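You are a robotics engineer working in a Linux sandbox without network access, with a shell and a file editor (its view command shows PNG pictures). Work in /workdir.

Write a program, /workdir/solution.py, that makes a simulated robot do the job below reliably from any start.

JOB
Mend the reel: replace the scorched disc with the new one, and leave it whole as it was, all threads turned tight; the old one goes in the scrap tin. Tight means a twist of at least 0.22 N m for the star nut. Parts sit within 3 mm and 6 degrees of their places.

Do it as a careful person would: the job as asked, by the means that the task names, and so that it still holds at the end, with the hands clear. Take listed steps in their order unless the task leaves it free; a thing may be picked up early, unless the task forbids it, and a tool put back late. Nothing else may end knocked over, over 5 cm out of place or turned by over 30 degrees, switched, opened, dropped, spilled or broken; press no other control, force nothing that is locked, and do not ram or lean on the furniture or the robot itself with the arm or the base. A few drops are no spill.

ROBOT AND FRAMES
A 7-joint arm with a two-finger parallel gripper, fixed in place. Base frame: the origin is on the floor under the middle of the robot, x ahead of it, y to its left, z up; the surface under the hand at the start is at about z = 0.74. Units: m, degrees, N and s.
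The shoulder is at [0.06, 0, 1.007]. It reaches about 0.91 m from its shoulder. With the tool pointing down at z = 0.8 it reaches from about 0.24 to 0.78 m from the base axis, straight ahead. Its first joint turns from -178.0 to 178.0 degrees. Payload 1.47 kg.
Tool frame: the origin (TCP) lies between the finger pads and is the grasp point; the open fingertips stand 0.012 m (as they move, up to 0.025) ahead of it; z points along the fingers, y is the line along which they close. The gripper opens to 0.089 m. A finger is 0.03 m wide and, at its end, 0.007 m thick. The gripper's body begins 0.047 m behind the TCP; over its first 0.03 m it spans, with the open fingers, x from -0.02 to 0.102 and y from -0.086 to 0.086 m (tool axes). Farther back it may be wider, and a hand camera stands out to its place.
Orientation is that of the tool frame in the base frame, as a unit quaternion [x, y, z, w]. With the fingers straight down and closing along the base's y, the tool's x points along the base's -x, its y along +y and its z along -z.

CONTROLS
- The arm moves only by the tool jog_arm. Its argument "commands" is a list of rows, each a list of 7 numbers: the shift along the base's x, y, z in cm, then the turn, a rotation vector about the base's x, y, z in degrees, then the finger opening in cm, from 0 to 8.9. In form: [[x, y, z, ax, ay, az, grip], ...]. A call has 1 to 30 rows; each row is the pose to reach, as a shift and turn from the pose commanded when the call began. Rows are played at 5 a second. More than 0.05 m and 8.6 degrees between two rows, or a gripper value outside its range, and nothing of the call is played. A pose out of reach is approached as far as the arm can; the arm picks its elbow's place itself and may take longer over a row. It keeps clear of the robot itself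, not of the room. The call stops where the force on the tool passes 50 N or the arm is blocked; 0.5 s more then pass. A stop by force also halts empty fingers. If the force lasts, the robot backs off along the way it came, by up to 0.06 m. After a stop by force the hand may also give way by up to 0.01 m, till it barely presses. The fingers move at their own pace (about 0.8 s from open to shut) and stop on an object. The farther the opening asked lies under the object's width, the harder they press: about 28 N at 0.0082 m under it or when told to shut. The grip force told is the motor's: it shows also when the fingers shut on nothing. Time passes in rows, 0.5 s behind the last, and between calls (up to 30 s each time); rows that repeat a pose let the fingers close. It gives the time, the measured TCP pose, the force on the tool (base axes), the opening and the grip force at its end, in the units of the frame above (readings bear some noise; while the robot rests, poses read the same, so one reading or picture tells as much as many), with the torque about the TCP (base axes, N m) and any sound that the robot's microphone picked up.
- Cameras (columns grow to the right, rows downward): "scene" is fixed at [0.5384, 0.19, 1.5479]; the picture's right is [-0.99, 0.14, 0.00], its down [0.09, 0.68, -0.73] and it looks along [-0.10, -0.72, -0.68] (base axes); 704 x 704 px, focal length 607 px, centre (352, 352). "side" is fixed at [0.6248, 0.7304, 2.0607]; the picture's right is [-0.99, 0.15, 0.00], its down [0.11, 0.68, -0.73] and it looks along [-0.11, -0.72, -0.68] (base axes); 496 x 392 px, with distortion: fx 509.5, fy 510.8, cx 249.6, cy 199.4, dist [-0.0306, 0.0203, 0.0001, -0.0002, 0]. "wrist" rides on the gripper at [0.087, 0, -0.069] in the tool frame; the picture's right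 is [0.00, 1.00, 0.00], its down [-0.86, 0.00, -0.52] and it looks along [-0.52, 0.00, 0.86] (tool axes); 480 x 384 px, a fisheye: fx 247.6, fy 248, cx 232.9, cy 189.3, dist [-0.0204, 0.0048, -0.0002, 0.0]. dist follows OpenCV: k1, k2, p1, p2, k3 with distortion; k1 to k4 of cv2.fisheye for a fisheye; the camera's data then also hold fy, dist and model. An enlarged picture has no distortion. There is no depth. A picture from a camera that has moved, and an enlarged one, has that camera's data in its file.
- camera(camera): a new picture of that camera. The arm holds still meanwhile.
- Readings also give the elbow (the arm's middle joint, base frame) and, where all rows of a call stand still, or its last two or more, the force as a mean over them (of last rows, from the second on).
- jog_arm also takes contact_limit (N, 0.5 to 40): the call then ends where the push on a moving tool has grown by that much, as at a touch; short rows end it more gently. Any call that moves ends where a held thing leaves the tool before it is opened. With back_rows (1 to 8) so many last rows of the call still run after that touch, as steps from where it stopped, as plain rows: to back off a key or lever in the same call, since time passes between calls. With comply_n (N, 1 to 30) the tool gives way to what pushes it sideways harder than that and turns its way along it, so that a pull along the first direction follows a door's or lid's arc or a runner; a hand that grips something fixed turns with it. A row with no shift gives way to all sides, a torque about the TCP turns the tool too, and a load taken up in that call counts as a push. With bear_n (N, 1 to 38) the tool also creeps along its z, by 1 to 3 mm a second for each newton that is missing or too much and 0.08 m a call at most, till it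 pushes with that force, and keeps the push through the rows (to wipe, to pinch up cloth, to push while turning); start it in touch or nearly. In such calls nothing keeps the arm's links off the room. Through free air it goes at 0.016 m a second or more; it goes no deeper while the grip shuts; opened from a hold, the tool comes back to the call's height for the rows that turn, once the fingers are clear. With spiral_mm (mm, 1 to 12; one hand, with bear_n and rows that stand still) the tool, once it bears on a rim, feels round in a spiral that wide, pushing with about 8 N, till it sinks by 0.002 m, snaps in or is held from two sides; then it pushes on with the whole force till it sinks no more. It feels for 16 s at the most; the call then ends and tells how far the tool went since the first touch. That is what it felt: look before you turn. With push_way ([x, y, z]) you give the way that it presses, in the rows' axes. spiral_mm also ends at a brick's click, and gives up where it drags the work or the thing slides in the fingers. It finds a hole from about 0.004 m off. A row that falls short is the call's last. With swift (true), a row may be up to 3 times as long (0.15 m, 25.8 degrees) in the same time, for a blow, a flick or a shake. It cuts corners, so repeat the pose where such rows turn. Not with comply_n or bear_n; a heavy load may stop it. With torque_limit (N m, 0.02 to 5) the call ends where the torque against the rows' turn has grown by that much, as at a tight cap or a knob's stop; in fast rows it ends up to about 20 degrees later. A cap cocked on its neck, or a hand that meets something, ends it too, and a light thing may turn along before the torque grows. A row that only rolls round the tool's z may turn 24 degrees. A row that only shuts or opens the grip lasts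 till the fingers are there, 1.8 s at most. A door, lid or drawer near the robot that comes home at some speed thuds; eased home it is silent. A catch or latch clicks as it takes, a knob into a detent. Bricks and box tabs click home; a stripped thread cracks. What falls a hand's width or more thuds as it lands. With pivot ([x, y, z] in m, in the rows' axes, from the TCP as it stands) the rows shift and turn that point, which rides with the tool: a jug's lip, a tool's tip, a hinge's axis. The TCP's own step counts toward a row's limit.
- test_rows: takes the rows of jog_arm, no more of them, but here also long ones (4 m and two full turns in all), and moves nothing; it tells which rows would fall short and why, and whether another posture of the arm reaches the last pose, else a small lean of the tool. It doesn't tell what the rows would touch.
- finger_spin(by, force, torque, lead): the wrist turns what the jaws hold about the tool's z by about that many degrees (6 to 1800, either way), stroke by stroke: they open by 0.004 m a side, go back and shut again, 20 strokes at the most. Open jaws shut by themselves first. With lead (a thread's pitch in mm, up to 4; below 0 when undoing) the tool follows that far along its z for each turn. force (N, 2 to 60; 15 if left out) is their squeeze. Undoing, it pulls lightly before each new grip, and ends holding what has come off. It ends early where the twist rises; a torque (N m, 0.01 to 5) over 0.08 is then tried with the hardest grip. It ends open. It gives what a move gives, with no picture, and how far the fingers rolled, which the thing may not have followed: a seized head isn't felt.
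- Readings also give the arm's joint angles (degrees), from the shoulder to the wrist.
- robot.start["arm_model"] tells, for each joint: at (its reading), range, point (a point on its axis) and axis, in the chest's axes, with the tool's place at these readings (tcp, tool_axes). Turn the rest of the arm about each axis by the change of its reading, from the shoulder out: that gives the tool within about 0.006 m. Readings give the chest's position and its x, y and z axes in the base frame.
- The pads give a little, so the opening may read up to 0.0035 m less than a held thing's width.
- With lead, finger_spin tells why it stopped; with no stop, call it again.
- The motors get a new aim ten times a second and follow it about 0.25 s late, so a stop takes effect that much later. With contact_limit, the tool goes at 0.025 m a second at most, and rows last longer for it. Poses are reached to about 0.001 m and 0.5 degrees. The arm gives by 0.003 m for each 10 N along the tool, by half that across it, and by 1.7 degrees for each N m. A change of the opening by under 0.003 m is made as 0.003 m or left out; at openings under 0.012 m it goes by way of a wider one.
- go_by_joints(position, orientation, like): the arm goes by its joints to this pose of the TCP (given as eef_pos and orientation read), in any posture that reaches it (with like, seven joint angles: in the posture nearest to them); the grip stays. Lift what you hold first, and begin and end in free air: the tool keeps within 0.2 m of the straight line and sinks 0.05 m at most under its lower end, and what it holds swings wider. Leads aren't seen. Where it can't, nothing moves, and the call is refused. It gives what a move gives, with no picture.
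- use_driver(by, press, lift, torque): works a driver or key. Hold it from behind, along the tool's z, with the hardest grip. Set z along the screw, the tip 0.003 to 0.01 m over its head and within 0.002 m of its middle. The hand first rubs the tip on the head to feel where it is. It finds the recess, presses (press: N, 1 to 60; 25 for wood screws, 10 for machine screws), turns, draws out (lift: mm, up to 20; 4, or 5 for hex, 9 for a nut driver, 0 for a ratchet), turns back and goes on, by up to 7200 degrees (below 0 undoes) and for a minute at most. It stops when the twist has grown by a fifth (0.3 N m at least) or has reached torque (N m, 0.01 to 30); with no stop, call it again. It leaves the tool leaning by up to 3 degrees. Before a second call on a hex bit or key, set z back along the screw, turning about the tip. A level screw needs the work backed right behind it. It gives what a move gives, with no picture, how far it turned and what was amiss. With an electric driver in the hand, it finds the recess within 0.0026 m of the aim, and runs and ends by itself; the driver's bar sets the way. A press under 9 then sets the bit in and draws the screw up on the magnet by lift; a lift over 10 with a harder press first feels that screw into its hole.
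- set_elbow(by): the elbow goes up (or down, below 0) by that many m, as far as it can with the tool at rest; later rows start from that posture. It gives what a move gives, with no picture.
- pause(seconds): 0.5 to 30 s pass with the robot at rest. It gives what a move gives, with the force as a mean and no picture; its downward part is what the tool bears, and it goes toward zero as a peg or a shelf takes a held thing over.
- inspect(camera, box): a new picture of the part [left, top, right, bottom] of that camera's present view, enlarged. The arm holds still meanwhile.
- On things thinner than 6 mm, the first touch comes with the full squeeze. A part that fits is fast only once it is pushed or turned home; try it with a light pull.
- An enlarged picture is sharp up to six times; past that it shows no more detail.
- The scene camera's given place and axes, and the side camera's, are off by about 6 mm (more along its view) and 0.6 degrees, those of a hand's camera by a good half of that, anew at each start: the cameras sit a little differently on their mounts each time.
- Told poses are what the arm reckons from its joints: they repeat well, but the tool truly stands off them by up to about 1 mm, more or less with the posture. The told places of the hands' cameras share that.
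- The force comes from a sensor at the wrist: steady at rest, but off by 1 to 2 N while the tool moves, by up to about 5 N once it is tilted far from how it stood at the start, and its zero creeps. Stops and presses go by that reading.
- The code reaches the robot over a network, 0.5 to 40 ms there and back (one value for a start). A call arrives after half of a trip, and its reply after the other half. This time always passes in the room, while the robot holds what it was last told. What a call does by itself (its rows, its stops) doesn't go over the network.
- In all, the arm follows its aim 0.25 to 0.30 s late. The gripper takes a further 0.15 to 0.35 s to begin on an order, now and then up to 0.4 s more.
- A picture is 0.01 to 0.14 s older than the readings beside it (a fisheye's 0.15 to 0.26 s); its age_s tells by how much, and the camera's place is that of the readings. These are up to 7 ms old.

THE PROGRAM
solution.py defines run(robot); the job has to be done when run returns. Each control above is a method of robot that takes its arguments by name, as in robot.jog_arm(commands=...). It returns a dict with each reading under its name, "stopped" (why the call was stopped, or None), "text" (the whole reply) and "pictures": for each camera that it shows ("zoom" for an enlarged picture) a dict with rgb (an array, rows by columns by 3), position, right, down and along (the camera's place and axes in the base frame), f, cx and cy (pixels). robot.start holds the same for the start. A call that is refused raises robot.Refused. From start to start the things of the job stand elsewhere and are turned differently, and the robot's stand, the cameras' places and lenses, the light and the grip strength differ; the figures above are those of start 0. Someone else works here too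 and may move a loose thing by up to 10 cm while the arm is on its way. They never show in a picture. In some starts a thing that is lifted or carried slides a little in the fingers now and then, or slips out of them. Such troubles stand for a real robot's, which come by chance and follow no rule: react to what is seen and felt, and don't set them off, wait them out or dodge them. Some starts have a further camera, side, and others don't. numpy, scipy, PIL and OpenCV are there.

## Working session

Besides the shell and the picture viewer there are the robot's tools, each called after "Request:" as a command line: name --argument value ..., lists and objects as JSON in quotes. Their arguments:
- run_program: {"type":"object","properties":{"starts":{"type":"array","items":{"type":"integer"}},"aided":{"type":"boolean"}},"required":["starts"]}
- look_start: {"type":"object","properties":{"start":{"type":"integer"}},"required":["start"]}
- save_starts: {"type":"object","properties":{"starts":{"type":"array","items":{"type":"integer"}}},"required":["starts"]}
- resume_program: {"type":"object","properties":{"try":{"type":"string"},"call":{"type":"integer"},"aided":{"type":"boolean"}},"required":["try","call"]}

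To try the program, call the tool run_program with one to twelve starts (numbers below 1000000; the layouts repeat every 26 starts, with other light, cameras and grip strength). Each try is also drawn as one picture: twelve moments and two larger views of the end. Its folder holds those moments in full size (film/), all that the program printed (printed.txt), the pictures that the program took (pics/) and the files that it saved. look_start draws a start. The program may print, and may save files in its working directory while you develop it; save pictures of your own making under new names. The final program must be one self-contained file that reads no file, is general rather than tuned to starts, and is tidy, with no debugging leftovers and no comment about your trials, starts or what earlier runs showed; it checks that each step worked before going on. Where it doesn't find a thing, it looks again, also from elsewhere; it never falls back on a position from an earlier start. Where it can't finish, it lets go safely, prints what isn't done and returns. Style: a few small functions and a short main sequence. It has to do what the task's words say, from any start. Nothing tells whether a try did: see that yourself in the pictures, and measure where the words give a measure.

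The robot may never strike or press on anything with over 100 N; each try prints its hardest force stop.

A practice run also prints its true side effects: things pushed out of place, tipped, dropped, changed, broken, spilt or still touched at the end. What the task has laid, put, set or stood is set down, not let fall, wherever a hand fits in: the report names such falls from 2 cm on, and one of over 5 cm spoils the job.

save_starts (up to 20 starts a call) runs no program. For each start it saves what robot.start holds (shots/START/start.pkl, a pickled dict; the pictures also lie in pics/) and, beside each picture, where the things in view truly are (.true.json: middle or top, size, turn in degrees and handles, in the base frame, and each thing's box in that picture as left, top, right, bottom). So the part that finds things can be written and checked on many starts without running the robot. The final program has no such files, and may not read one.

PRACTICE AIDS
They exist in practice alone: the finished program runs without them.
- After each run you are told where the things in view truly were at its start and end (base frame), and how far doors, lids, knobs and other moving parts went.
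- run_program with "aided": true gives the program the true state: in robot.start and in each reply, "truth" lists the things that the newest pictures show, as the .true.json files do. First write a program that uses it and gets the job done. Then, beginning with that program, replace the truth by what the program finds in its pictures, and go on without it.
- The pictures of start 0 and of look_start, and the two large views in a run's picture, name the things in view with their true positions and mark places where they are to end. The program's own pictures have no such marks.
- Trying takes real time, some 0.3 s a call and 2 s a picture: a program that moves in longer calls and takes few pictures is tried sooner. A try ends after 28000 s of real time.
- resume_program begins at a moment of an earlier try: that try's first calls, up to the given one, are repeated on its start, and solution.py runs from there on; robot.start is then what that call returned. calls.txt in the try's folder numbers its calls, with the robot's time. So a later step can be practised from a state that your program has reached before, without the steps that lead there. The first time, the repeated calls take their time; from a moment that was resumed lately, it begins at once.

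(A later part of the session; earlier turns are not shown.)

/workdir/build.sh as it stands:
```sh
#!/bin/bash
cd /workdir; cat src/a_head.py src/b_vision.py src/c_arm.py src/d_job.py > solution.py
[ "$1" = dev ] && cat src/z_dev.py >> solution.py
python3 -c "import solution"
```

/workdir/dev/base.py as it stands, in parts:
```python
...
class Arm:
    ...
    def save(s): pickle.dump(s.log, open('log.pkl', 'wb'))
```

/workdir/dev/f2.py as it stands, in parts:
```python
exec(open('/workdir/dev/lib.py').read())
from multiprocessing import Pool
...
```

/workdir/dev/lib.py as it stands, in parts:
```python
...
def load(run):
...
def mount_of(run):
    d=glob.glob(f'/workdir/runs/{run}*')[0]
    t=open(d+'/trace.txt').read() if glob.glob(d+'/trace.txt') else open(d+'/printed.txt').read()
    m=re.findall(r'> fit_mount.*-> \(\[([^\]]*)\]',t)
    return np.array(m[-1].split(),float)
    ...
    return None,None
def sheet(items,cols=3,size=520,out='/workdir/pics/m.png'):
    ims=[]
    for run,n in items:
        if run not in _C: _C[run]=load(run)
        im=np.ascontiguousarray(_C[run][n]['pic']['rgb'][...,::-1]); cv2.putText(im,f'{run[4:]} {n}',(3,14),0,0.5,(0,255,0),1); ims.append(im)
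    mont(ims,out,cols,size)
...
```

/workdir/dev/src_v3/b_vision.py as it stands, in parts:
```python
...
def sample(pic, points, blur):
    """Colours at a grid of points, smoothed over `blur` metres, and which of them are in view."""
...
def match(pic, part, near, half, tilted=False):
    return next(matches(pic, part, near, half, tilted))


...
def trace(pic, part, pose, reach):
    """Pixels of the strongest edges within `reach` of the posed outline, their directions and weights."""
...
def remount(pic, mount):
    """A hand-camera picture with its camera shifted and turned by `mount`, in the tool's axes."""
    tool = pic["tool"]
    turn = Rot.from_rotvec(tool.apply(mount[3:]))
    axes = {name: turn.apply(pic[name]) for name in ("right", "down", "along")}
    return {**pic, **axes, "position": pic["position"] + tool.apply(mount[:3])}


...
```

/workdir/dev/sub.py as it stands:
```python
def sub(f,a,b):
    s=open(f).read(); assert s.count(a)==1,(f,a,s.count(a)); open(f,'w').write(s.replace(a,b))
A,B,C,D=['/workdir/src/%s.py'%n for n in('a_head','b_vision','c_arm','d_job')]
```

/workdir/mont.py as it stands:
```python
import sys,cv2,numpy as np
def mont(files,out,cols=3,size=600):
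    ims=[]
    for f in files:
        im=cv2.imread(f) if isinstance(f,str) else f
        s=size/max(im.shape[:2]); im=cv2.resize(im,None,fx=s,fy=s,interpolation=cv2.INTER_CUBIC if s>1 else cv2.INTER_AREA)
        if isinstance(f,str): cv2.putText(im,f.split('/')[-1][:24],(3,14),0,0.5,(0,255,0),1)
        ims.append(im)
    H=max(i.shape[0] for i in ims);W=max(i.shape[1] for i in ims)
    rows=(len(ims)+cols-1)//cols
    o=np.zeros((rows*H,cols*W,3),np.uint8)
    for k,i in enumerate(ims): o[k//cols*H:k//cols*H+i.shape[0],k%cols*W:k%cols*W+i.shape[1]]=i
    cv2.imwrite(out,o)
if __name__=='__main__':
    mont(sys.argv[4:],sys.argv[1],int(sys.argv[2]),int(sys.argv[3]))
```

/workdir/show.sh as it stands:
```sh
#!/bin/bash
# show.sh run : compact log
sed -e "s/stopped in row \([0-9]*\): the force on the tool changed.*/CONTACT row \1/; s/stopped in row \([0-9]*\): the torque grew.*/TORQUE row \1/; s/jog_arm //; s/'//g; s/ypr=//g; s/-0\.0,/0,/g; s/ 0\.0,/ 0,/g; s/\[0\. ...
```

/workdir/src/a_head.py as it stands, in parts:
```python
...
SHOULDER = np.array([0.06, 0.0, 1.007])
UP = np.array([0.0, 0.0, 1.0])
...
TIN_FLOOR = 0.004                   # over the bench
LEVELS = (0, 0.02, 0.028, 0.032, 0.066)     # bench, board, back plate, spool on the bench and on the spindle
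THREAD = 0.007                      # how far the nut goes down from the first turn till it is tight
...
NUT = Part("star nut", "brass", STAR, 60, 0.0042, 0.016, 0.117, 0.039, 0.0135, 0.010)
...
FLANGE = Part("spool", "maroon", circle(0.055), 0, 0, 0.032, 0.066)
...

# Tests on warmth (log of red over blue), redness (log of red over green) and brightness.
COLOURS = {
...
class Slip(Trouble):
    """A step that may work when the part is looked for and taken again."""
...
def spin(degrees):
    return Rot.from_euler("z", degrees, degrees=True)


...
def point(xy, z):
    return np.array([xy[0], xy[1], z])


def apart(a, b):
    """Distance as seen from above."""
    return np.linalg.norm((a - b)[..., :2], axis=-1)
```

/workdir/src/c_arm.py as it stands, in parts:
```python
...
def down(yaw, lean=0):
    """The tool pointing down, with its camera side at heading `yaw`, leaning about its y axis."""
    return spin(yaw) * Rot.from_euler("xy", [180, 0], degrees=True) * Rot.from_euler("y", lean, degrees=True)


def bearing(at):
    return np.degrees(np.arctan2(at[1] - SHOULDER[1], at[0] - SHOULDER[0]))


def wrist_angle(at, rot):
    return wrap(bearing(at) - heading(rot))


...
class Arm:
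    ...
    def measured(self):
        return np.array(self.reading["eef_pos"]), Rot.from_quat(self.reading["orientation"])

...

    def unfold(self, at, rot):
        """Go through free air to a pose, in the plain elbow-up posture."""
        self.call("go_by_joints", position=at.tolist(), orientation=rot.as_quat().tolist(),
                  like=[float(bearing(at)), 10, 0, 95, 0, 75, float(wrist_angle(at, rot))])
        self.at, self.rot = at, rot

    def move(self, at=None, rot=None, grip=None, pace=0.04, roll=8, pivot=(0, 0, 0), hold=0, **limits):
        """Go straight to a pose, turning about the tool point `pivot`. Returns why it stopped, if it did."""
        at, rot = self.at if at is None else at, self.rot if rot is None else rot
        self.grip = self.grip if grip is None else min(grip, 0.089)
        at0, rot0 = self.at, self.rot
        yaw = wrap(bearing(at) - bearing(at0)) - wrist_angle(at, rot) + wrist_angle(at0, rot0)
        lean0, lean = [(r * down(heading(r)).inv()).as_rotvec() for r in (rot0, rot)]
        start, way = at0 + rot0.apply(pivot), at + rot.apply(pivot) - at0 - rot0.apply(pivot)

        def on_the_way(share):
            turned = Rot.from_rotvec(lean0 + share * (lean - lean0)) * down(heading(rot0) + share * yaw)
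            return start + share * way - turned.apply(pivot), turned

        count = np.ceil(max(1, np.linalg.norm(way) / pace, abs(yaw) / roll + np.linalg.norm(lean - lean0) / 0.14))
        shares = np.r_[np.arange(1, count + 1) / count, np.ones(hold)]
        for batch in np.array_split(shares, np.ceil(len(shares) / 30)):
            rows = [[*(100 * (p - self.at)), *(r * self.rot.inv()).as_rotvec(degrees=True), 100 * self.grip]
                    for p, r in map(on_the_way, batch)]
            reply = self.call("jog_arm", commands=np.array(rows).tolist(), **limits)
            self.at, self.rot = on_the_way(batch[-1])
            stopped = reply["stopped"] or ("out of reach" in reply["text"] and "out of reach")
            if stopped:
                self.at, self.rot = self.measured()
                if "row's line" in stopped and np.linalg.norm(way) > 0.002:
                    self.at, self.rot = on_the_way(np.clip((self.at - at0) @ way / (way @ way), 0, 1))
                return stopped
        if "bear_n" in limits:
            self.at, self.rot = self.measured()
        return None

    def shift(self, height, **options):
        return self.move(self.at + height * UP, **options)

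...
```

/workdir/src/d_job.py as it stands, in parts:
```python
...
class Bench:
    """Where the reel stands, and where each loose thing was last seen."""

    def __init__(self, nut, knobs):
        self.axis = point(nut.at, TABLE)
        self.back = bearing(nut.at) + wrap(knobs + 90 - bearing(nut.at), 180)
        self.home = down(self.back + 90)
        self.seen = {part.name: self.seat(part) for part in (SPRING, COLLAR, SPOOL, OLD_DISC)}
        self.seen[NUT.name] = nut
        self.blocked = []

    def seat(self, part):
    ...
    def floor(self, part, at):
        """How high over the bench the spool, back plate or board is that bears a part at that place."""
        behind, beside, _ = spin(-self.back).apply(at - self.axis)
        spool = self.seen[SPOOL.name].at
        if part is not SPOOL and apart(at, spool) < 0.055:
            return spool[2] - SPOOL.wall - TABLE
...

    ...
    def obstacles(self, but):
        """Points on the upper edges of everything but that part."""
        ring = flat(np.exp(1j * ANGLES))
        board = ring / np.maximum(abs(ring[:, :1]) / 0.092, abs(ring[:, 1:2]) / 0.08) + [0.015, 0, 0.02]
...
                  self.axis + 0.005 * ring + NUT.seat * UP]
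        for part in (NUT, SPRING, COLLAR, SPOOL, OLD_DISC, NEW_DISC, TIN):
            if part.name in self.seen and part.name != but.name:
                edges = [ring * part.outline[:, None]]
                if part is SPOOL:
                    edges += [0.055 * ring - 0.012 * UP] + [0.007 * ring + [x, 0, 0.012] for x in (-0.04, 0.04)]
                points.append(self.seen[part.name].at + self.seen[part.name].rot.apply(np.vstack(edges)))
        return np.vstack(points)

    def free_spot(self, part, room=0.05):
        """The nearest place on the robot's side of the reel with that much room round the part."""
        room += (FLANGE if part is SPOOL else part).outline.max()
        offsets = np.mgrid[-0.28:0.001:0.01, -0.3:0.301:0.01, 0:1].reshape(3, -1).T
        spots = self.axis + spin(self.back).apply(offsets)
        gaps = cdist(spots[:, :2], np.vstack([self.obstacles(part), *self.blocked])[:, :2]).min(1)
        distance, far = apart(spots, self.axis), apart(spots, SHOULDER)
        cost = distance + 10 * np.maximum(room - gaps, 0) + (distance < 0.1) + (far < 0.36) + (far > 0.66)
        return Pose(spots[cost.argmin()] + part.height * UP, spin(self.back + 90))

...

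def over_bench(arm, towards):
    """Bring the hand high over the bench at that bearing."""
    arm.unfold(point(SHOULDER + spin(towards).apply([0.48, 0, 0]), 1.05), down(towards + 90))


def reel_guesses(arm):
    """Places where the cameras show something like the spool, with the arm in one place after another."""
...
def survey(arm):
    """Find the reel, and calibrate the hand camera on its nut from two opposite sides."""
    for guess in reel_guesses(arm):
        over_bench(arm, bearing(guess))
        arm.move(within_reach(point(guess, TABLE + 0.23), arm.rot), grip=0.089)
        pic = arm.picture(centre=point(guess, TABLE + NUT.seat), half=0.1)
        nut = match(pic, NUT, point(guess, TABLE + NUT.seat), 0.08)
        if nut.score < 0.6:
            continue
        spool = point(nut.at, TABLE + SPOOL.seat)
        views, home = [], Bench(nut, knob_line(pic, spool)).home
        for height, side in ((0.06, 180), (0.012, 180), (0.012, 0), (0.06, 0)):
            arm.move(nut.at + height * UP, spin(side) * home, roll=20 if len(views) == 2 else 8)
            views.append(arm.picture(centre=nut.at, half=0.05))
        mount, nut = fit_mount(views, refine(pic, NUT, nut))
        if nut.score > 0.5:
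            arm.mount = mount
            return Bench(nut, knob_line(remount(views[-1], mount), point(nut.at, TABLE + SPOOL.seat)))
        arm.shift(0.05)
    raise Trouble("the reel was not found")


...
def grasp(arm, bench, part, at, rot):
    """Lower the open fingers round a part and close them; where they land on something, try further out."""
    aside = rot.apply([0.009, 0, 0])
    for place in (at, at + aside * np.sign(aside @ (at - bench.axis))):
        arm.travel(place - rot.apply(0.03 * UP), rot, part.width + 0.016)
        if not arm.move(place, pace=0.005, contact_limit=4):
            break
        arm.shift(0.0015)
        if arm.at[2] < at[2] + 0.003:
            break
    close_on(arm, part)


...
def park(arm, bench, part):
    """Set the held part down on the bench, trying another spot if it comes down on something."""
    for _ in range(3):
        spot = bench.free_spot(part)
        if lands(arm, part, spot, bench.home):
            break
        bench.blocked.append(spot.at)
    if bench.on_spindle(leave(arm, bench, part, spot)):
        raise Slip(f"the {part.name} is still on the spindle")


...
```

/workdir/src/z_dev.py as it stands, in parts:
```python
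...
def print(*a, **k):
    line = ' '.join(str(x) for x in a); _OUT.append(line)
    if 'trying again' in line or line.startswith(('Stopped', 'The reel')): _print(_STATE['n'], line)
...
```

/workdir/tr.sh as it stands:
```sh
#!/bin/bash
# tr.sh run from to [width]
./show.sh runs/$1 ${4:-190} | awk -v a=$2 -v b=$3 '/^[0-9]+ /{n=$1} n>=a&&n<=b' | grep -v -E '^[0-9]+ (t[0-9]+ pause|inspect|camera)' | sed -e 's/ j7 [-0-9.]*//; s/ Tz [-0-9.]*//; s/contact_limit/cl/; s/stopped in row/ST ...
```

```bash
cd /workdir; ./tr.sh 023_start33 192 240 175 | grep -v -E '> resting'
```

```text
192 t300 {cl: 10, rows: 2, last: [0, 0, -5.9, 0, 0, 0, 6.4]} p [659.9 299.4 845.9] yaw 90.6 F [0, 0.9, 0.3] o 0.0639  
   > close_look (scorched disc,Pose([660.1 299.6 791. ] [0. 0. 0.] s=0.62)) -> Pose([660.  299.7 791. ] [-0. -0.  0.] s=0.66)
195 t302 {cl: 10, rows: 1, last: [0, 0, -0.7, 0, 0, 0, 6.0]} p [660.1 299.7 838.9] yaw 90.6 F [0, 0.6, 0.1] o 0.06  
196 t304 {cl: 4, rows: 7, last: [0, 0, -3.0, 0, 0, 0, 6.0]} p [660.1 299.6 808.7] yaw 90.6 F [-0.1, 1.0, 0.1] o 0.06  
197 t306 {rows: 2, last: [0, 0, 0, 0, 0, 0, 3.4]} p [660.1 299.6 808.8] yaw 90.6 F [-0.04, 0.98, 0.12] o 0.044  
198 t308 {cl: 12, rows: 5, last: [0, 0, 2.0, 0, 0, 0, 3.4]} p [660.  299.3 828.8] yaw 90.6 F [0.1, 0.7, 0.0] o 0.044  
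      T scorched disc [0.66, 0.3, 0.806] yaw -90.0 tilt 0 [0.801, 0.811]
199 t309 {rows: 2, last: [0, 0, 7.6, 0, 0, 0, 3.4]} p [659.5 300.2 904.4] yaw 90.6 F [-0.2, 0.8, -0.3] o 0.044  
      T scorched disc [0.66, 0.3, 0.882] yaw -90.0 tilt 1 [0.876, 0.887]
200 t310 {rows: 9, last: [5.76, -26.89, 0, 0, 0, 70.0, 3.4]} p [681.4 200.5 905.7] yaw 117.2 F [-0.4, 1.3, 0.1] o 0.034 STOP 4: the held thing left 
      T scorched disc [0.724, 0.235, 0.767] yaw 177.0 tilt 0 [0.762, 0.772]
the scorched disc left the fingers; trying again
201 t311 {rows: 1, last: [0, 0, 0, 0, 0, 0, 8.9]} p [681.9 200.5 905.5] yaw 117.2 F [0.15, 0.77, 0.08] o 0.0887  
202 t317 {rows: 26, last: [0, 0, -0.07, -0.45, 0, 153.52, 8.9]} p [681.4 200.8 904.8] yaw -89.2 F [0, 0.9, 0.0] o 0.0887  
205 t320 {rows: 1, last: [0, 0, 0, 0, 0, 0, 6.4]} p [681.5 200.1 904.6] yaw -89.4 F [-0.01, 0.8, 0.14] o 0.0639  
206 t321 {rows: 4, last: [4.19, 3.44, 0, 0, 0, 30.0, 6.4]} p [723.5 234.3 905.2] yaw -59.3 F [0.2, 1.1, 0.0] o 0.0639  
207 t325 {cl: 10, rows: 3, last: [0.19, 0.07, -8.0, 0, 0, 0, 6.4]} p [725.3 235.8 825.4] yaw -59.4 F [0.2, 0.8, 0.3] o 0.0639  
   > close_look (scorched disc,Pose([725.2 235.5 770. ] [0. 0. 0.] s=0.92)) -> Pose([723.7 235.8 770.1] [-0.  0.  0.] s=0.92)
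210 t327 {cl: 10, rows: 1, last: [-0.15, 0.03, -0.7, 0, 0, 0, 6.0]} p [723.7 236.4 818.1] yaw -59.4 F [0.1, 0.8, 0.2] o 0.06  
211 t329 {cl: 4, rows: 7, last: [0, 0, -3.0, 0, 0, 0, 6.0]} p [724.5 235.8 790.4] yaw -59.4 F [-0.3, 0.6, 3.5] o 0.06  
212 t331 {rows: 2, last: [0, 0, 0, 0, 0, 0, 3.4]} p [726.2 236.7 795.4] yaw -59.3 F [-0.57, 0.13, 8.03] o 0.0352  
213 t333 {rows: 1, last: [0, 0, 0, 0, 0, 0, 6.0]} p [726.4 237.1 795.1] yaw -59.3 F [-0.18, 0.61, 1.57] o 0.0604  
      T scorched disc [0.733, 0.237, 0.767] yaw 177.0 tilt 0 [0.762, 0.772]
the fingers missed the scorched disc; trying again
214 t335 {rows: 3, last: [0, 0, 11.7, 0, 0, 0, 8.9]} p [723.6 235.5 904.2] yaw -59.3 F [0.3, 0.7, -0.6] o 0.0887  
217 t337 {rows: 1, last: [0, 0, 0, 0, 0, 0, 6.4]} p [723.6 235.4 904.9] yaw -59.3 F [-0.09, 0.85, 0.14] o 0.0639  
218 t339 {rows: 6, last: [-0.07, -0.22, 0, 0, 0, 40.0, 6.4]} p [723.2 233.9 905.1] yaw -19.3 F [-0.2, 0.7, 0.2] o 0.0639  
219 t343 {cl: 10, rows: 3, last: [0.94, 0.33, -8.0, 0, 0, 0, 6.4]} p [732.3 236.9 824.8] yaw -19.5 F [-0.2, 0.6, 0.4] o 0.0639  
   > close_look (scorched disc,Pose([732.5 236.9 770. ] [0. 0. 0.] s=0.89)) -> Pose([732.1 237.6 770. ] [-0. -0. -0.] s=0.89)
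222 t345 {cl: 10, rows: 1, last: [-0.04, 0.07, -0.7, 0, 0, 0, 6.0]} p [732.  237.8 817.5] yaw -19.5 F [-0.1, 0.9, 0.3] o 0.06  
223 t347 {cl: 4, rows: 7, last: [0, 0, -3.0, 0, 0, 0, 6.0]} p [732.4 238.2 790.5] yaw -19.3 F [-1.3, 0.6, 3.3] o 0.06  
224 t350 {rows: 2, last: [0, 0, 0, 0, 0, 0, 3.4]} p [735.1 232.7 796.9] yaw -19.3 F [-2.41, -3.96, 8.61] o 0.0343  
225 t353 {rows: 1, last: [0, 0, 0, 0, 0, 0, 6.0]} p [735.9 228.2 798.1] yaw -19.7 F [-0.23, 0.79, 0.01] o 0.06  
      T scorched disc [0.738, 0.237, 0.767] yaw -174.0 tilt 0 [0.762, 0.772]
the fingers missed the scorched disc; trying again
226 t355 {rows: 3, last: [-0.94, -0.33, 11.7, 0, 0, 0, 8.9]} p [722.4 234.1 904.1] yaw -19.2 F [-0.1, 0.8, 0.3] o 0.0887  
229 t361 {cl: 10, rows: 3, last: [1.49, 0.11, -8.0, -0.66, -1.89, 0, 6.4]} p [737.4 235.7 824.9] yaw -19.2 F [-0.4, 0.7, 0.0] o 0.0639  
   > close_look (scorched disc,Pose([737.5 235.4 770. ] [0. 0. 0.] s=0.90)) -> Pose([736.9 236.7 770.1] [-0.  0. -0.] s=0.87)
232 t364 {cl: 10, rows: 1, last: [-0.22, 0.19, -0.7, 0, 0, 0, 6.0]} p [735.8 236.8 818.3] yaw -19.2 F [-0.2, 0.7, 0.3] o 0.06  
233 t365 {cl: 4, rows: 7, last: [0.1, -0.03, -3.0, 0, 0, 0, 6.0]} p [736.5 237.6 791.2] yaw -19.1 F [-1.3, 0.8, 3.5] o 0.06  
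234 t368 {rows: 2, last: [0, 0, 0, 0, 0, 0, 3.4]} p [738.6 237.7 796.4] yaw -19.1 F [-0.45, -0.04, 8.41] o 0.0348  
235 t371 {rows: 1, last: [0, 0, 0, 0, 0, 0, 6.0]} p [738.4 237.4 797.2] yaw -19.1 F [-0.22, 1.01, 0.21] o 0.06  
      T scorched disc [0.739, 0.236, 0.767] yaw -173.0 tilt 0 [0.762, 0.772]
the fingers missed the scorched disc; trying again
236 t372 {rows: 3, last: [-0.51, -0.22, 11.7, 0, 0, 0, 8.9]} p [730.6 235.2 904. ] yaw -19.1 F [0, 0.8, -0.2] o 0.0887  
239 t377 {cl: 10, rows: 3, last: [0.68, 0.09, -8.0, 0, 0, 0, 6.4]} p [738.1 235.5 824.6] yaw -19.1 F [-0.2, 1.0, 0.2] o 0.0639  
```

```bash
cd /workdir; ./tr.sh 023_start33 345 372 175 | grep -v -E '> resting'; echo ...;  ./tr.sh 023_start33 464 490 175 | grep -v -E '> resting'; echo ...; ./tr.sh 023_start35 305 316 175 | grep -v -E '> resting'
```

```text
345 t538 {cl: 4, rows: 6, last: [0, 0, -3.0, 0, 0, 0, 4.8]} p [401. 227. 799.] yaw 90.6 F [-0.6, 0.9, 0.5] o 0.0476  
346 t539 {rows: 2, last: [0, 0, 0, 0, 0, 0, 2.2]} p [400.9 227.  799.1] yaw 90.6 F [-0.53, 1.05, 0.8] o 0.032  
347 t541 {cl: 12, rows: 5, last: [0, 0, 2.0, 0, 0, 0, 2.2]} p [400.9 227.  818.7] yaw 90.6 F [-0.5, 0.9, -1.2] o 0.032  
348 t542 {rows: 3, last: [0, 0, 11.61, 0, 0, 0, 2.2]} p [400.7 226.7 934.9] yaw 90.7 F [-0.5, 0.7, -1.3] o 0.032  
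349 t544 {rows: 7, last: [25.87, 7.28, 0, 0, 0, -0.01, 2.2]} p [660.7 300.1 934.7] yaw 90.7 F [-0.5, 1.0, -0.8] o 0.032  
350 t545 {rows: 1, last: [0, 0, -1.09, 0, 0, 0, 2.2]} p [660.1 299.6 925.5] yaw 90.6 F [-0.8, 0.6, -0.9] o 0.032  
      T reel spool [0.66, 0.3, 0.89] yaw -92.0 tilt 0 [0.862, 0.918]
   > in_hand (spool) -> Pose([-0.9  0.4 19. ] [   2.4   -0.7 -179.9] s=0.74)
353 t547 {rows: 1, last: [-0.04, 0.09, 0.39, 0, 0, 2.43, 2.2]} p [659.8 300.4 927.9] yaw 93.1 F [-0.6, 0.7, -1.4] o 0.0316  
354 t550 {cl: 3, rows: 20, last: [0, 0, -9.89, 0, 0, 0, 2.2]} p [659.7 300.4 883.1] yaw 93.1 F [-0.6, 0.9, -1.8] o 0.0316 CONTACT row 11
      T reel spool [0.66, 0.301, 0.848] yaw -93.0 tilt 1 [0.819, 0.877]
   > lower (Pose([-0.9  0.4 19. ] [   2.4   -0.7 -179.9] s=0.74),0.8180) -> 0.0461
355 t560 {bear_n: 5, spiral_mm: 3, rows: 2, last: [0, 0, 0, 0, 0, 0, 2.2]} p [659.2 298.7 836.8] yaw 93.2 F [-0.43, -0.38, 1.85] o 0.0316 STOP 2: it
      T brass ratchet [0.66, 0.3, 0.777] yaw -90.0 tilt 0 [0.772, 0.781]
      T reel spool [0.659, 0.3, 0.802] yaw -94.0 tilt 0 [0.774, 0.83]
356 t561 {cl: 3, rows: 2, last: [0, 0, -0.78, 0, 0, 0, 2.2]} p [659.1 298.8 836.8] yaw 93.2 F [0.7, 1.3, -0.5] o 0.0316 CONTACT row 2
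      T brass ratchet [0.66, 0.3, 0.776] yaw -90.0 tilt 0 [0.772, 0.781]
   > lower (Pose([-0.9  0.4 19. ] [   2.4   -0.7 -179.9] s=0.74),0.8180) -> -0.0002
357 t562 {rows: 1, last: [0, 0, 0, 0, 0, 0, 4.8]} p [659.2 298.8 836.9] yaw 93.2 F [-0.39, 0.96, 0.48] o 0.0479  
358 t563 {rows: 2, last: [0, 0, 6.82, 0, 0, 0, 4.8]} p [659.2 299.4 905.9] yaw 93.2 F [-0.8, 0.8, 1.0] o 0.0479  
359 t564 {rows: 1, last: [0.09, 0.09, 2.3, -0.58, 0.39, 0, 8.9]} p [659.5 299.8 927.8] yaw 93.3 F [-0.6, 1.0, 0.8] o 0.0887  
362 t568 {cl: 10, rows: 2, last: [-0.08, 0.08, -5.5, 0, 0, -7.1, 5.2]} p [659.4 300.4 873. ] yaw 86.1 F [-0.7, 1.0, 0.9] o 0.0517  
   > close_look (spool,Pose([659.3 300.4 818. ] [86.1  0.   0. ] s=0.73)) -> Pose([659.7 299.6 818. ] [86.3 -0.   0. ] s=0.64)
the spool does not sit in its place; trying again
365 t571 {rows: 2, last: [0.04, -0.07, 5.5, 0, 0, 0.23, 8.9]} p [658.4 300.4 927.5] yaw 86.2 F [-0.6, 0.8, 0.3] o 0.0884  
368 t575 {cl: 10, rows: 2, last: [0.04, 0.07, -5.5, 0, 0, 0.35, 5.2]} p [659.6 300.7 873. ] yaw 86.6 F [-0.4, 0.8, 0.9] o 0.0517  
   > close_look (spool,Pose([660.1 300.4 818. ] [86.6  0.   0. ] s=0.74)) -> Pose([659.6 299.9 818. ] [86.6 -0.   0. ] s=0.63)
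371 t577 {cl: 10, rows: 1, last: [0, -0.08, -1.0, 0, 0, -0.06, 4.8]} p [659.9 300.  863.1] yaw 86.6 F [-0.5, 0.9, 0.7] o 0.0476  
372 t579 {cl: 4, rows: 7, last: [0, 0, -3.0, 0, 0, 0, 4.8]} p [659.9 300.1 832.5] yaw 86.6 F [-0.5, 0.7, 0.6] o 0.0476  
...
464 t720 {cl: 10, rows: 1, last: [0.02, -0.01, -1.46, 0, 0, 0.25, 5.5]} p [510.4 298.6 796.4] yaw 150.3 F [-0.5, 0.6, 0.9] o 0.0547  
465 t722 {cl: 4, rows: 7, last: [0, 0, -3.0, 0, 0, 0, 5.5]} p [510.7 298.4 766.5] yaw 150.3 F [-0.4, 0.6, 0.9] o 0.0547  
466 t723 {rows: 2, last: [0, 0, 0, 0, 0, 0, 2.9]} p [510.6 298.5 766.5] yaw 150.3 F [-0.55, 0.55, 0.91] o 0.0388  
467 t725 {cl: 12, rows: 5, last: [0, 0, 2.0, 0, 0, 0, 2.9]} p [510.8 297.8 786.3] yaw 150.3 F [-0.7, 0.8, 0.0] o 0.0388  
468 t726 {rows: 3, last: [0, 0, 11.86, 0, 0, 0, 2.9]} p [510.5 298.  904.8] yaw 150.3 F [-0.9, 0.4, 0.1] o 0.0388  
469 t728 {rows: 4, last: [14.97, 0.12, 0, 0, 0, -3.73, 2.9]} p [660.2 300.  904.5] yaw 146.8 F [-0.9, 0.6, 0.2] o 0.0388  
470 t729 {cl: 10, rows: 1, last: [0, 0, -1.35, 0, 0, 0, 2.9]} p [660.2 299.8 891.7] yaw 146.8 F [-0.7, 0.5, 0.2] o 0.0388  
      T star nut [0.66, 0.3, 0.874] yaw 87.0 tilt 1 [0.865, 0.882]
   > in_hand (star nut) -> Pose([-0.3 -0.1 10.8] [ 120.2    0.2 -179.2] s=0.92)
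473 t731 {rows: 1, last: [-0.02, 0.02, 0.04, 0, 0, 0, 2.9]} p [660.1 300.  892.1] yaw 146.8 F [-0.6, 0.6, 0.1] o 0.0388  
   > twist () -> 0.0300
478 t736 {cl: 3, rows: 6, last: [0, 0, -2.53, 0, 0, 0, 2.9]} p [660.3 299.9 875.5] yaw 146.8 F [-1.1, 0.7, -0.8] o 0.0388 CONTACT row 5
      T star nut [0.66, 0.3, 0.858] yaw 87.0 tilt 0 [0.85, 0.866]
   > lower (Pose([-0.3 -0.1 10.8] [ 120.2    0.2 -179.2] s=0.92),0.8640) -> 0.0007
479 t741 {rows: 20, last: [0.01, -0.05, -0.08, 0, 0, 120.02, 2.9]} p [660.2 299.  877.5] yaw -93.4 F [-0.7, 0.7, 0.1] o 0.0388  
480 t743 {cl: 4, rows: 7, last: [0, 0, 1.2, 0, 0, 0, 2.9]} p [660.1 299.1 890. ] yaw -93.2 F [-0.8, 0.6, -0.1] o 0.0388  
   > nut_is_caught () -> False
the star nut did not catch the thread; trying again
481 t744 {rows: 1, last: [0, 0, 1.83, 0, 0, 0, 2.9]} p [659.9 299.1 907.8] yaw -93.2 F [-0.7, 0.5, -0.3] o 0.0388  
482 t749 {rows: 24, last: [-14.99, -0.17, 0, 0, 0, -175.8, 2.9]} p [510.3 297.7 907.4] yaw 90.8 F [-0.7, 0.5, 0.0] o 0.0388  
483 t754 {cl: 10, rows: 3, last: [0, 0, -10.85, 0, 0, 0, 2.9]} p [510.  297.6 799. ] yaw 90.6 F [-0.8, 0.5, 0.0] o 0.0388  
      T star nut [0.51, 0.298, 0.782] yaw 31.0 tilt 0 [0.773, 0.79]
   > in_hand (star nut) -> Pose([-0.6  0.3 10.8] [ 60.1  -0.5 179.6] s=0.97)
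486 t756 {rows: 1, last: [-0.03, 0.06, 0.03, 0, 0, 0, 2.9]} p [510.1 297.6 799.3] yaw 90.6 F [-0.7, 0.5, -0.2] o 0.0388  
487 t759 {cl: 3, rows: 9, last: [0, 0, -4.05, 0, 0, 0, 2.9]} p [510.5 298.6 765.8] yaw 90.6 F [-0.6, 0.7, 0.8] o 0.0388 CONTACT row 9
      T star nut [0.51, 0.299, 0.748] yaw 31.0 tilt 0 [0.74, 0.756]
   > lower (Pose([-0.6  0.3 10.8] [ 60.1  -0.5 179.6] s=0.97),0.7560) -> -0.0010
488 t760 {rows: 1, last: [0, 0, 0, 0, 0, 0, 5.5]} p [510.4 298.6 765.8] yaw 90.6 F [-0.7, 0.59, 0.69] o 0.0547  
489 t761 {rows: 4, last: [0, 0, 13.92, 0, 0, 0, 5.5]} p [509.5 298.2 904.4] yaw 90.6 F [-0.8, 0.1, 0.3] o 0.0547  
490 t763 {rows: 1, last: [0, 0, 0, 0, 0, 0, 8.9]} p [509.6 298.2 905.2] yaw 90.6 F [-0.85, 0.48, 0.61] o 0.0887  
...
305 t458 {rows: 4, last: [7.52, 13.36, 0, 0, 0, 0, 8.9]} p [ 685.3 -189.8  904.8] yaw 45.5 F [0.2, 0, -0.3] o 0.0887  
308 t464 {cl: 10, rows: 3, last: [-0.06, -0.06, -9.65, 0, 0, 0, 4.4]} p [ 684.7 -190.6  808.1] yaw 45.4 F [0.3, 0.2, -0.1] o 0.0439  
   > close_look (spring pack,Pose([ 685.  -191.2  753.5] [0. 0. 0.] s=0.84)) -> Pose([ 685.8 -190.7  753.4] [-0. -0.  0.] s=0.86)
311 t466 {cl: 10, rows: 1, last: [0.08, 0.05, -1.07, 0, 0, 0, 4.0]} p [ 685.5 -189.9  797.4] yaw 45.4 F [0.2, -0.1, 0.2] o 0.04  
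312 t468 {cl: 4, rows: 7, last: [0, 0, -3.0, 0, 0, 0, 4.0]} p [ 685.3 -190.4  767.8] yaw 45.4 F [0.1, -0.3, 0.2] o 0.04  
313 t469 {rows: 2, last: [0, 0, 0, 0, 0, 0, 1.4]} p [ 685.3 -190.5  767.8] yaw 45.4 F [0.12, -0.21, 0.24] o 0.014  
314 t471 {rows: 1, last: [0, 0, 0, 0, 0, 0, 4.0]} p [ 685.3 -190.5  767.8] yaw 45.4 F [0.14, -0.25, 0.22] o 0.04  
the fingers missed the spring pack; trying again
315 t472 {rows: 4, last: [0, 0, 13.72, 0, 0, 0, 8.9]} p [ 684.9 -190.2  904.9] yaw 45.4 F [0.3, 0.1, -0.1] o 0.0887  
      T spring pack [0.644, -0.156, 0.747] yaw -126.0 tilt 0 [0.74, 0.754]
```

```bash
cd /workdir; python3 - <<'E'
exec(open('/workdir/dev/lib.py').read())
from PIL import Image
ims=[]
for run,ns,ax in(('023_start33',(204,209),(0.66,0.3)),('021_start15',(243,),(0.66,0.2))):
    L=load(run); m=mount_of(run)
    for n in ns:
        pic=remount(L[n]['pic'],m)
        g=np.arange(-.12,.12,.0005); X,Y=np.meshgrid(g,-g)
        pl=np.stack([X+ax[0],Y+ax[1],X*0+.768],-1); im,seen=sample(pic,pl,.0001); im=(im*seen[...,None]).astype(np.uint8).copy()
        for v in range(-100,101,20):
            c=int((v+120)*2); cv2.line(im,(c,0),(c,6),(0,255,0)); cv2.putText(im,str(v),(c-10,18),0,.35,(0,255,0)); cv2.putText(im,str(-v),(0,c+4),0,.35,(0,255,0))
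        ims.append(im)
Image.fromarray(np.hstack(ims)).save('pics/m.png')
E
```

```text
(no output)
```

View /workdir/pics/m.png

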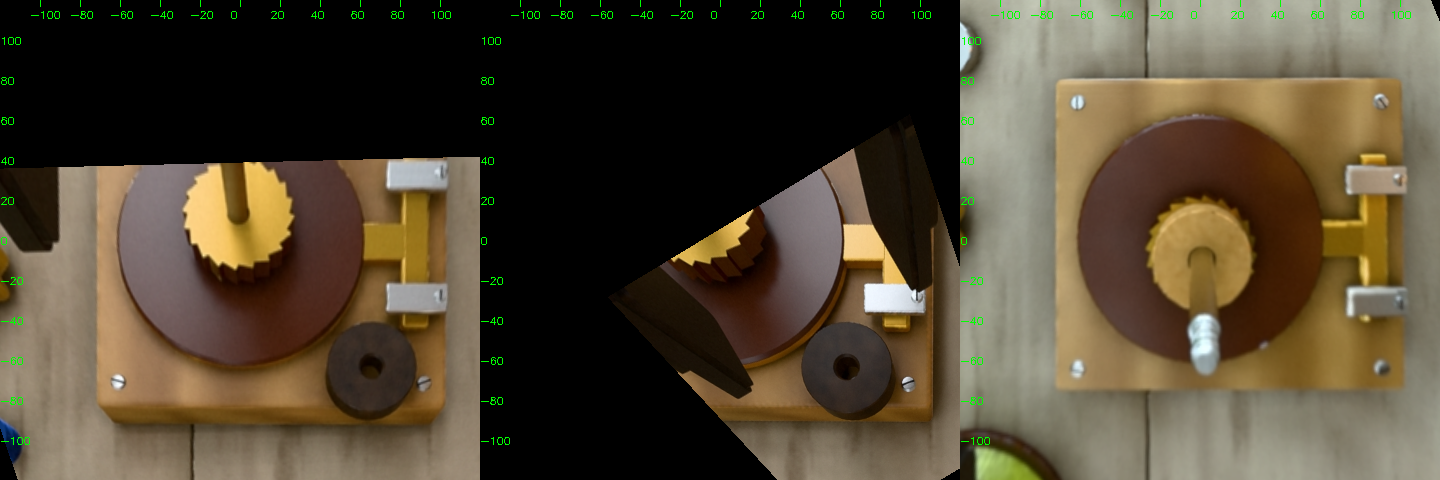

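```bash
cd /workdir; python3 - <<'E'
exec(open('/workdir/dev/sub.py').read())
sub(A,"LEVELS = (0, 0.02, 0.028, 0.032, 0.066)     # bench, board, back plate, spool on the bench and on the spindle",
"BOARD, BACK_PLATE = 0.022, 0.028    # over the bench")
sub(A,"# Tests on warmth","""# Heights over the bench of what a part may lie on.
LEVELS = (0, BOARD, BACK_PLATE, FLANGE.height, FLANGE.seat)

# Tests on warmth""")
sub(D,"return 0.028 if apart(at, self.axis) < 0.06 else 0.02 * (abs(behind - 0.015) < 0.09 and abs(beside) < 0.08)",
"""if apart(at, self.axis) < 0.06:
            return BACK_PLATE
        return BOARD if abs(behind - 0.015) < 0.09 and abs(beside) < 0.08 else 0""")
sub(D,'''        board = ring / np.maximum(abs(ring[:, :1]) / 0.092, abs(ring[:, 1:2]) / 0.08) + [0.015, 0, 0.02]
        points = [self.axis + spin(self.back).apply(board), self.axis + 0.06 * ring + 0.032 * UP,
                  self.axis + 0.005 * ring + NUT.seat * UP]
''','''        square = ring / abs(ring).max(1, keepdims=True)
        board, foot = square * [0.09, 0.08, 0] + [0.015, 0, BOARD], square * [0.015, 0.04, 0] + [0.088, 0, 0.032]
        fixed = np.vstack([board, foot, 0.06 * ring + BACK_PLATE * UP, 0.005 * ring + NUT.seat * UP])
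        points = [self.axis + spin(self.back).apply(fixed), *self.touched]
''')
sub(D,"        self.blocked = []\n","        self.touched = []\n")
sub(D,'''    """Where the reel stands, and where each loose thing was last seen."""''','''    """Where the reel stands, where each loose thing was last seen, and where something unseen was felt."""''')
sub(D,"np.vstack([self.obstacles(part), *self.blocked])[:, :2]","self.obstacles(part)[:, :2]")
sub(D,"bench.blocked.append(spot.at)","bench.touched.append(spot.at)")
sub(D,'''        if not arm.move(place, pace=0.005, contact_limit=4):
            break
        arm.shift(0.0015)
        if arm.at[2] < at[2] + 0.003:
            break
''','''        arm.move(place, pace=0.005, contact_limit=3)
        stop = arm.measured()[0]
        if stop[2] < place[2] + 0.0018:
            break
        bench.touched.append(stop + rot.apply([[0, side * (part.width / 2 + 0.012), 0.02] for side in (1, -1)]))
        arm.move(stop + 0.002 * UP)
''')
sub(C,'''    def unfold(self, at, rot):
        """Go through free air to a pose, in the plain elbow-up posture."""
        self.call''','''    def unfold(self, towards):
        """Bring the hand high over the bench at that bearing, in the plain elbow-up posture."""
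        at, rot = point(SHOULDER + spin(towards).apply([0.48, 0, 0]), 1.05), down(towards + 90)
        self.call''')
sub(C,"like=[float(bearing(at)), 10, 0, 95, 0, 75, float(wrist_angle(at, rot))])","like=[float(towards), 10, 0, 95, 0, 75, -90])")
sub(C,'''                if stopped:
                    raise Slip(f"the way''','''                if stopped == "out of reach":
                    self.shift(0.1)
                    self.unfold(bearing(self.at))
                if stopped:
                    raise Slip(f"the way''')
sub(D,'''def over_bench(arm, towards):
    """Bring the hand high over the bench at that bearing."""
    arm.unfold(point(SHOULDER + spin(towards).apply([0.48, 0, 0]), 1.05), down(towards + 90))


''','')
sub(D,"over_bench(arm, towards)","arm.unfold(towards)")
sub(D,"over_bench(arm, bearing(guess))","arm.unfold(bearing(guess))")
E
./build.sh dev; grep -h -E "'contact_limit': 4, 'rows': [67], 'last': \[0.0, 0.0, -3.0" runs/023_*/trace.txt | wc -l
python3 - <<'E'
import re,glob,numpy as np
d=[]
for f in glob.glob('/workdir/runs/023_*/trace.txt'):
    L=[l for l in open(f) if re.match(r'\d+ t\d+ jog_arm',l)]
    for a,b,c in zip(L,L[1:],L[2:]):
        if "'contact_limit': 4" in b and '-3.0,' in b:
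            z=lambda l:float(re.search(r' p \[([^\]]*)\]',l)[1].split()[2]); F=lambda l:np.array(eval(re.search(r' F (\[[^\]]*\])',l)[1]))
            d.append((z(b)-z(a)+30,(F(b)-F(a))[2],'stopped' in b))
d=np.array(d); print(len(d),np.percentile(d[:,0],[0,5,50,95,97,100]),np.percentile(d[:,1],[0,5,50,95,100]),d[:,2].sum())
E
```

```text
128
137 [-1.4   -0.8    0.     2.42   3.092 30.   ] [-0.7 -0.3  0.   0.5  3.3] 5.0Traceback (most recent call last):
  File "<stdin>", line 12, in <module>
  File "<string>", line 2, in sub
AssertionError: ('/workdir/src/d_job.py', '        board = ring / np.maximum(abs(ring[:, :1]) / 0.092, abs(ring[:, 1:2]) / 0.08) + [0.015, 0, 0.02]\n        points = [self.axis + spin(self.back).apply(board), self.axis + 0.06 * ring + 0.032 * UP,\n                  self.axis + 0.005 * ring + NUT.seat * UP]\n', 0)
```

```bash
cd /workdir; python3 - <<'E'
exec(open('/workdir/dev/sub.py').read())
sub(D,'''        board = ring / np.maximum(abs(ring[:, :1]) / 0.092, abs(ring[:, 1:2]) / 0.08) + [0.015, 0, 0.02]
        points = [self.axis + spin(self.back).apply(board), self.axis + 0.06 * ring + 0.028 * UP,
                  self.axis + 0.005 * ring + NUT.seat * UP]
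''','''        square = ring / abs(ring).max(1, keepdims=True)
        board, foot = square * [0.09, 0.08, 0] + [0.015, 0, BOARD], square * [0.015, 0.04, 0] + [0.088, 0, 0.032]
        fixed = np.vstack([board, foot, 0.06 * ring + BACK_PLATE * UP, 0.005 * ring + NUT.seat * UP])
        points = [self.axis + spin(self.back).apply(fixed), *self.touched]
''')
sub(D,"        self.blocked = []\n","        self.touched = []\n")
sub(D,'''    """Where the reel stands, and where each loose thing was last seen."""''','''    """Where the reel stands, where each loose thing was last seen, and where something unseen was felt."""''')
sub(D,"np.vstack([self.obstacles(part), *self.blocked])[:, :2]","self.obstacles(part)[:, :2]")
sub(D,"bench.blocked.append(spot.at)","bench.touched.append(spot.at)")
sub(D,'''        if not arm.move(place, pace=0.005, contact_limit=4):
            break
        arm.shift(0.0015)
        if arm.at[2] < at[2] + 0.003:
            break
''','''        arm.move(place, pace=0.005, contact_limit=3)
        stop = arm.measured()[0]
        if stop[2] < place[2] + 0.0018:
            break
        bench.touched.append(stop + rot.apply([[0, side * (part.width / 2 + 0.012), 0.02] for side in (1, -1)]))
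        arm.move(stop + 0.002 * UP)
''')
sub(C,'''    def unfold(self, at, rot):
        """Go through free air to a pose, in the plain elbow-up posture."""
        self.call''','''    def unfold(self, towards):
        """Bring the hand high over the bench at that bearing, in the plain elbow-up posture."""
        at, rot = point(SHOULDER + spin(towards).apply([0.48, 0, 0]), 1.05), down(towards + 90)
        self.call''')
sub(C,"like=[float(bearing(at)), 10, 0, 95, 0, 75, float(wrist_angle(at, rot))])","like=[float(towards), 10, 0, 95, 0, 75, -90])")
sub(C,'''                if stopped:
                    raise Slip(f"the way''','''                if stopped == "out of reach":
                    self.shift(0.1)
                    self.unfold(bearing(self.at))
                if stopped:
                    raise Slip(f"the way''')
sub(D,'''def over_bench(arm, towards):
    """Bring the hand high over the bench at that bearing."""
    arm.unfold(point(SHOULDER + spin(towards).apply([0.48, 0, 0]), 1.05), down(towards + 90))


''','')
sub(D,"over_bench(arm, towards)","arm.unfold(towards)")
sub(D,"over_bench(arm, bearing(guess))","arm.unfold(bearing(guess))")
E
./build.sh dev; git -C /workdir status >/dev/null 2>&1; sed -n 18,32p src/d_job.py
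python3 - <<'E'
import re,glob,numpy as np
for f in glob.glob('/workdir/runs/02[13]_*/trace.txt'):
    L=[l for l in open(f) if re.match(r'\d+ t\d+ jog_arm',l)]
    for a,b,c in zip(L,L[1:],L[2:]):
        if "'contact_limit': 4" in b and '-3.0,' in b:
            z=lambda l:float(re.search(r' p \[([^\]]*)\]',l)[1].split()[2]); F=lambda l:np.array(eval(re.search(r' F (\[[^\]]*\])',l)[1]))
            if z(b)-z(a)+30>1.0: print(f[14:26],b.split()[0],round(z(b)-z(a)+30,1),z(b),(F(b)-F(a)).round(1),'stopped' in b)
E
```

```text
    def on_spindle(self, pose):
        return apart(pose.at, self.axis) < 0.005

    def floor(self, part, at):
        """How high over the bench the spool, back plate or board is that bears a part at that place."""
        behind, beside, _ = spin(-self.back).apply(at - self.axis)
        spool = self.seen[SPOOL.name].at
        if part is not SPOOL and apart(at, spool) < 0.055:
            return spool[2] - SPOOL.wall - TABLE
        if apart(at, self.axis) < 0.06:
            return BACK_PLATE
        return BOARD if abs(behind - 0.015) < 0.09 and abs(beside) < 0.08 else 0

    def open_to_hand(self, at):
021_start15/ 356 1.1 766.8 [-0.2  0.2 -0.3] False
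023_start37/ 50 30.0 870.0 [ 2.5 -0.8 -0.2] True
023_start26/ 117 1.2 856.1 [-0.1  0.  -0.4] False
023_start33/ 211 2.3 790.4 [-0.4 -0.2  3.3] False
023_start33/ 223 3.0 790.5 [-1.2 -0.3  3. ] False
023_start33/ 233 2.9 791.2 [-1.1  0.1  3.2] False
023_start33/ 243 3.7 791.7 [-0.4 -0.3  1.2] True
023_start33/ 246 6.5 791.6 [-0.2 -0.4  2.3] True
023_start33/ 261 3.5 791.2 [ 0.3 -0.3  0.9] True
023_start33/ 264 3.1 791.5 [-0.6 -0.4  1.4] True
```

```bash
cd /workdir; ./tr.sh 023_start37 30 66 170
```

```text
30 t35 {cl: 4, rows: 7, last: [0, 0, -3.0, 0, 0, 0, 5.5]} p [ 538.2 -395.1  866.7] yaw 45.5 F [0.4, -0.4, 0.3] o 0.0547  
31 t36 {rows: 2, last: [0, 0, 0, 0, 0, 0, 2.9]} p [ 538.2 -395.1  868. ] yaw 45.5 F [0.16, -0.39, 0.33] o 0.0391  
32 t38 {cl: 4, rows: 7, last: [0, 0, 1.2, 0, 0, 0, 2.9]} p [ 538.2 -395.1  867.9] yaw 45.5 F [1.5, -1.4, 0.2] o 0.0391 CONTACT row 3
33 t38 {rows: 1, last: [0, 0, -0.05, 0, 0, 0, 2.9]} p [ 538.2 -395.1  867.9] yaw 45.5 F [2.1, -1.9, 0.1] o 0.0391  
   > nut_is_caught () -> True
34 t40 {rows: 1, last: [0, 0, 0, 0, 0, 0, 5.5]} p [ 538.2 -395.1  867.6] yaw 45.5 F [0.26, -0.45, -0.01] o 0.0552  
35 t42 {rows: 9, last: [0, 0, 0, 0, 0, -180.0, 5.5]} p [ 538.1 -394.9  867.2] yaw -134.4 F [0.3, -0.6, -0.1] o 0.0547  
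36 t44 {rows: 2, last: [0, 0, 0, 0, 0, 0, 2.9]} p [ 538.4 -395.2  868.2] yaw -134.4 F [-0.52, 0.41, 0.35] o 0.0391  
37 t46 {rows: 11, last: [0, 0, 0.07, 0, 0, -145.34, 2.9]} p [ 537.3 -396.5  868.6] yaw 80.4 F [-1.9, -2.3, -0.1] o 0.0391  
38 t48 {cl: 4, rows: 7, last: [0, 0, 1.2, 0, 0, 0, 2.9]} p [ 537.3 -396.5  868.6] yaw 80.6 F [-1.8, -1.5, -0.1] o 0.0391 CONTACT row 4
      T spring pack [0.538, -0.396, 0.835] yaw -135.0 tilt 0 [0.828, 0.841]
      T star nut [0.538, -0.396, 0.85] yaw 80.0 tilt 0 [0.842, 0.858]
39 t48 {rows: 1, last: [0, 0, -0.04, 0, 0, 0, 2.9]} p [ 537.3 -396.5  868.6] yaw 80.5 F [-2.9, -2.2, 0.4] o 0.0391  
   > nut_is_caught () -> True
40 t51 {rows: 1, last: [0, 0, 0, 0, 0, 0, 5.5]} p [ 537.2 -396.6  868.7] yaw 80.5 F [-0.14, -0.53, -0.27] o 0.0552  
41 t54 {rows: 13, last: [0, 0, 0, 0, 0, 120.0, 5.5]} p [ 538.2 -395.7  868.5] yaw -160.0 F [0.4, -0.6, -0.2] o 0.0552  
42 t55 {rows: 2, last: [0, 0, 0, 0, 0, 0, 2.9]} p [ 538.4 -395.4  868.5] yaw -159.4 F [0.54, -0.2, -0.09] o 0.0391  
43 t58 {rows: 12, last: [0, 0, 0.08, 0, 0, -120.0, 2.9]} p [ 537.4 -396.5  869.5] yaw 80.6 F [-1.0, -2.9, 0.0] o 0.0391  
44 t60 {cl: 4, rows: 7, last: [0, 0, 1.2, 0, 0, 0, 2.9]} p [ 537.4 -396.5  869.5] yaw 80.8 F [0.1, -3.1, -1.0] o 0.0391 CONTACT row 3
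      T star nut [0.538, -0.396, 0.851] yaw -40.0 tilt 0 [0.843, 0.859]
45 t60 {rows: 1, last: [0, 0, -0.05, 0, 0, 0, 2.9]} p [ 537.4 -396.5  869.5] yaw 80.8 F [-1.2, -3.6, 0.1] o 0.0391  
   > nut_is_caught () -> True
46 t62 {rows: 1, last: [0, 0, 0, 0, 0, 0, 5.5]} p [ 537.5 -396.5  869.6] yaw 80.7 F [0.15, -0.38, -0.14] o 0.0552  
47 t65 {rows: 13, last: [0, 0, 0, 0, 0, 120.0, 5.5]} p [ 538.4 -395.4  869.1] yaw -159.9 F [0.4, -0.3, -0.2] o 0.0552  
48 t67 {rows: 2, last: [0, 0, 0, 0, 0, 0, 2.9]} p [ 538.4 -395.2  869.2] yaw -159.4 F [0.13, 0.15, 0.04] o 0.0391  
49 t70 {rows: 12, last: [0, 0, 0.08, 0, 0, -120.0, 2.9]} p [ 537.5 -396.6  870. ] yaw 80.5 F [-2.3, -2.2, 0.0] o 0.0391  
50 t71 {cl: 4, rows: 7, last: [0, 0, 1.2, 0, 0, 0, 2.9]} p [ 537.4 -396.6  870. ] yaw 80.7 F [0.2, -3.0, -0.2] o 0.0391 CONTACT row 3
      T star nut [0.538, -0.396, 0.852] yaw -160.0 tilt 0 [0.844, 0.86]
51 t72 {rows: 1, last: [0, 0, -0.01, 0, 0, 0, 2.9]} p [ 537.5 -396.6  870. ] yaw 80.7 F [-0.7, -3.5, -0.1] o 0.0391  
   > nut_is_caught () -> True
52 t73 {rows: 1, last: [0, 0, 0, 0, 0, 0, 5.5]} p [ 538.9 -394.8  869.8] yaw 80.3 F [-0.24, -1.29, -0.24] o 0.0547  
53 t76 {rows: 12, last: [0, 0, 0, 0, 0, 120.0, 5.5]} p [ 538.4 -395.   870.8] yaw -159.7 F [0.2, -0.2, -0.2] o 0.0552  
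54 t78 {rows: 2, last: [0, 0, 0, 0, 0, 0, 2.9]} p [ 538.5 -395.4  869.5] yaw -159.6 F [0.61, -0.64, -0.06] o 0.0389  
55 t81 {rows: 12, last: [0, 0, 0.08, 0, 0, -120.0, 2.9]} p [ 537.6 -396.6  870.2] yaw 80.3 F [-1.1, -3.4, 0.0] o 0.0389  
56 t82 {cl: 4, rows: 7, last: [0, 0, 1.2, 0, 0, 0, 2.9]} p [ 537.6 -396.6  870.2] yaw 80.5 F [-1.9, -1.9, -0.1] o 0.0389 CONTACT row 4
      T star nut [0.538, -0.396, 0.852] yaw 80.0 tilt 0 [0.844, 0.86]
57 t83 {rows: 1, last: [0, 0, 0, 0, 0, 0, 2.9]} p [ 537.6 -396.6  870.2] yaw 80.5 F [-2.14, -2.45, -0.09] o 0.0389  
   > nut_is_caught () -> True
58 t84 {rows: 1, last: [0, 0, 0, 0, 0, 0, 5.5]} p [ 538.5 -394.9  870.7] yaw 80.5 F [-0.62, -1.01, -0.5] o 0.0547  
      T star nut [0.538, -0.396, 0.852] yaw 81.0 tilt 0 [0.844, 0.86]
59 t87 {rows: 12, last: [0, 0, 0, 0, 0, 120.0, 5.5]} p [ 538.1 -395.2  870.9] yaw -159.8 F [0.5, -0.3, -0.3] o 0.0547  
60 t89 {rows: 2, last: [0, 0, 0, 0, 0, 0, 2.9]} p [ 538.3 -395.4  871. ] yaw -159.8 F [0.61, -0.63, -0.17] o 0.0391  
61 t92 {rows: 12, last: [0, 0, 0.08, 0, 0, -120.0, 2.9]} p [ 537.4 -396.2  871.8] yaw 80.3 F [-1.3, -2.9, 0.1] o 0.0391  
62 t93 {cl: 4, rows: 7, last: [0, 0, 1.2, 0, 0, 0, 2.9]} p [ 537.4 -396.2  871.9] yaw 80.8 F [-1.2, -2.1, -0.1] o 0.0391 CONTACT row 4
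      T star nut [0.538, -0.396, 0.853] yaw -39.0 tilt 0 [0.845, 0.861]
63 t94 {rows: 1, last: [0, 0, -0.04, 0, 0, 0, 2.9]} p [ 537.4 -396.2  871.8] yaw 80.8 F [-1.3, -2.1, -0.2] o 0.0391  
   > nut_is_caught () -> True
64 t95 {rows: 1, last: [0, 0, 0, 0, 0, 0, 5.5]} p [ 538.1 -395.   871.9] yaw 80.3 F [-0.3, -1.0, -0.19] o 0.0547  
65 t98 {rows: 12, last: [0, 0, 0, 0, 0, 120.0, 5.5]} p [ 539.  -395.1  871.3] yaw -159.8 F [0.6, -0.5, -0.1] o 0.0547  
66 t100 {rows: 2, last: [0, 0, 0, 0, 0, 0, 2.9]} p [ 538.6 -395.5  871.7] yaw -159.7 F [0.41, -0.19, 0.21] o 0.0391  
```

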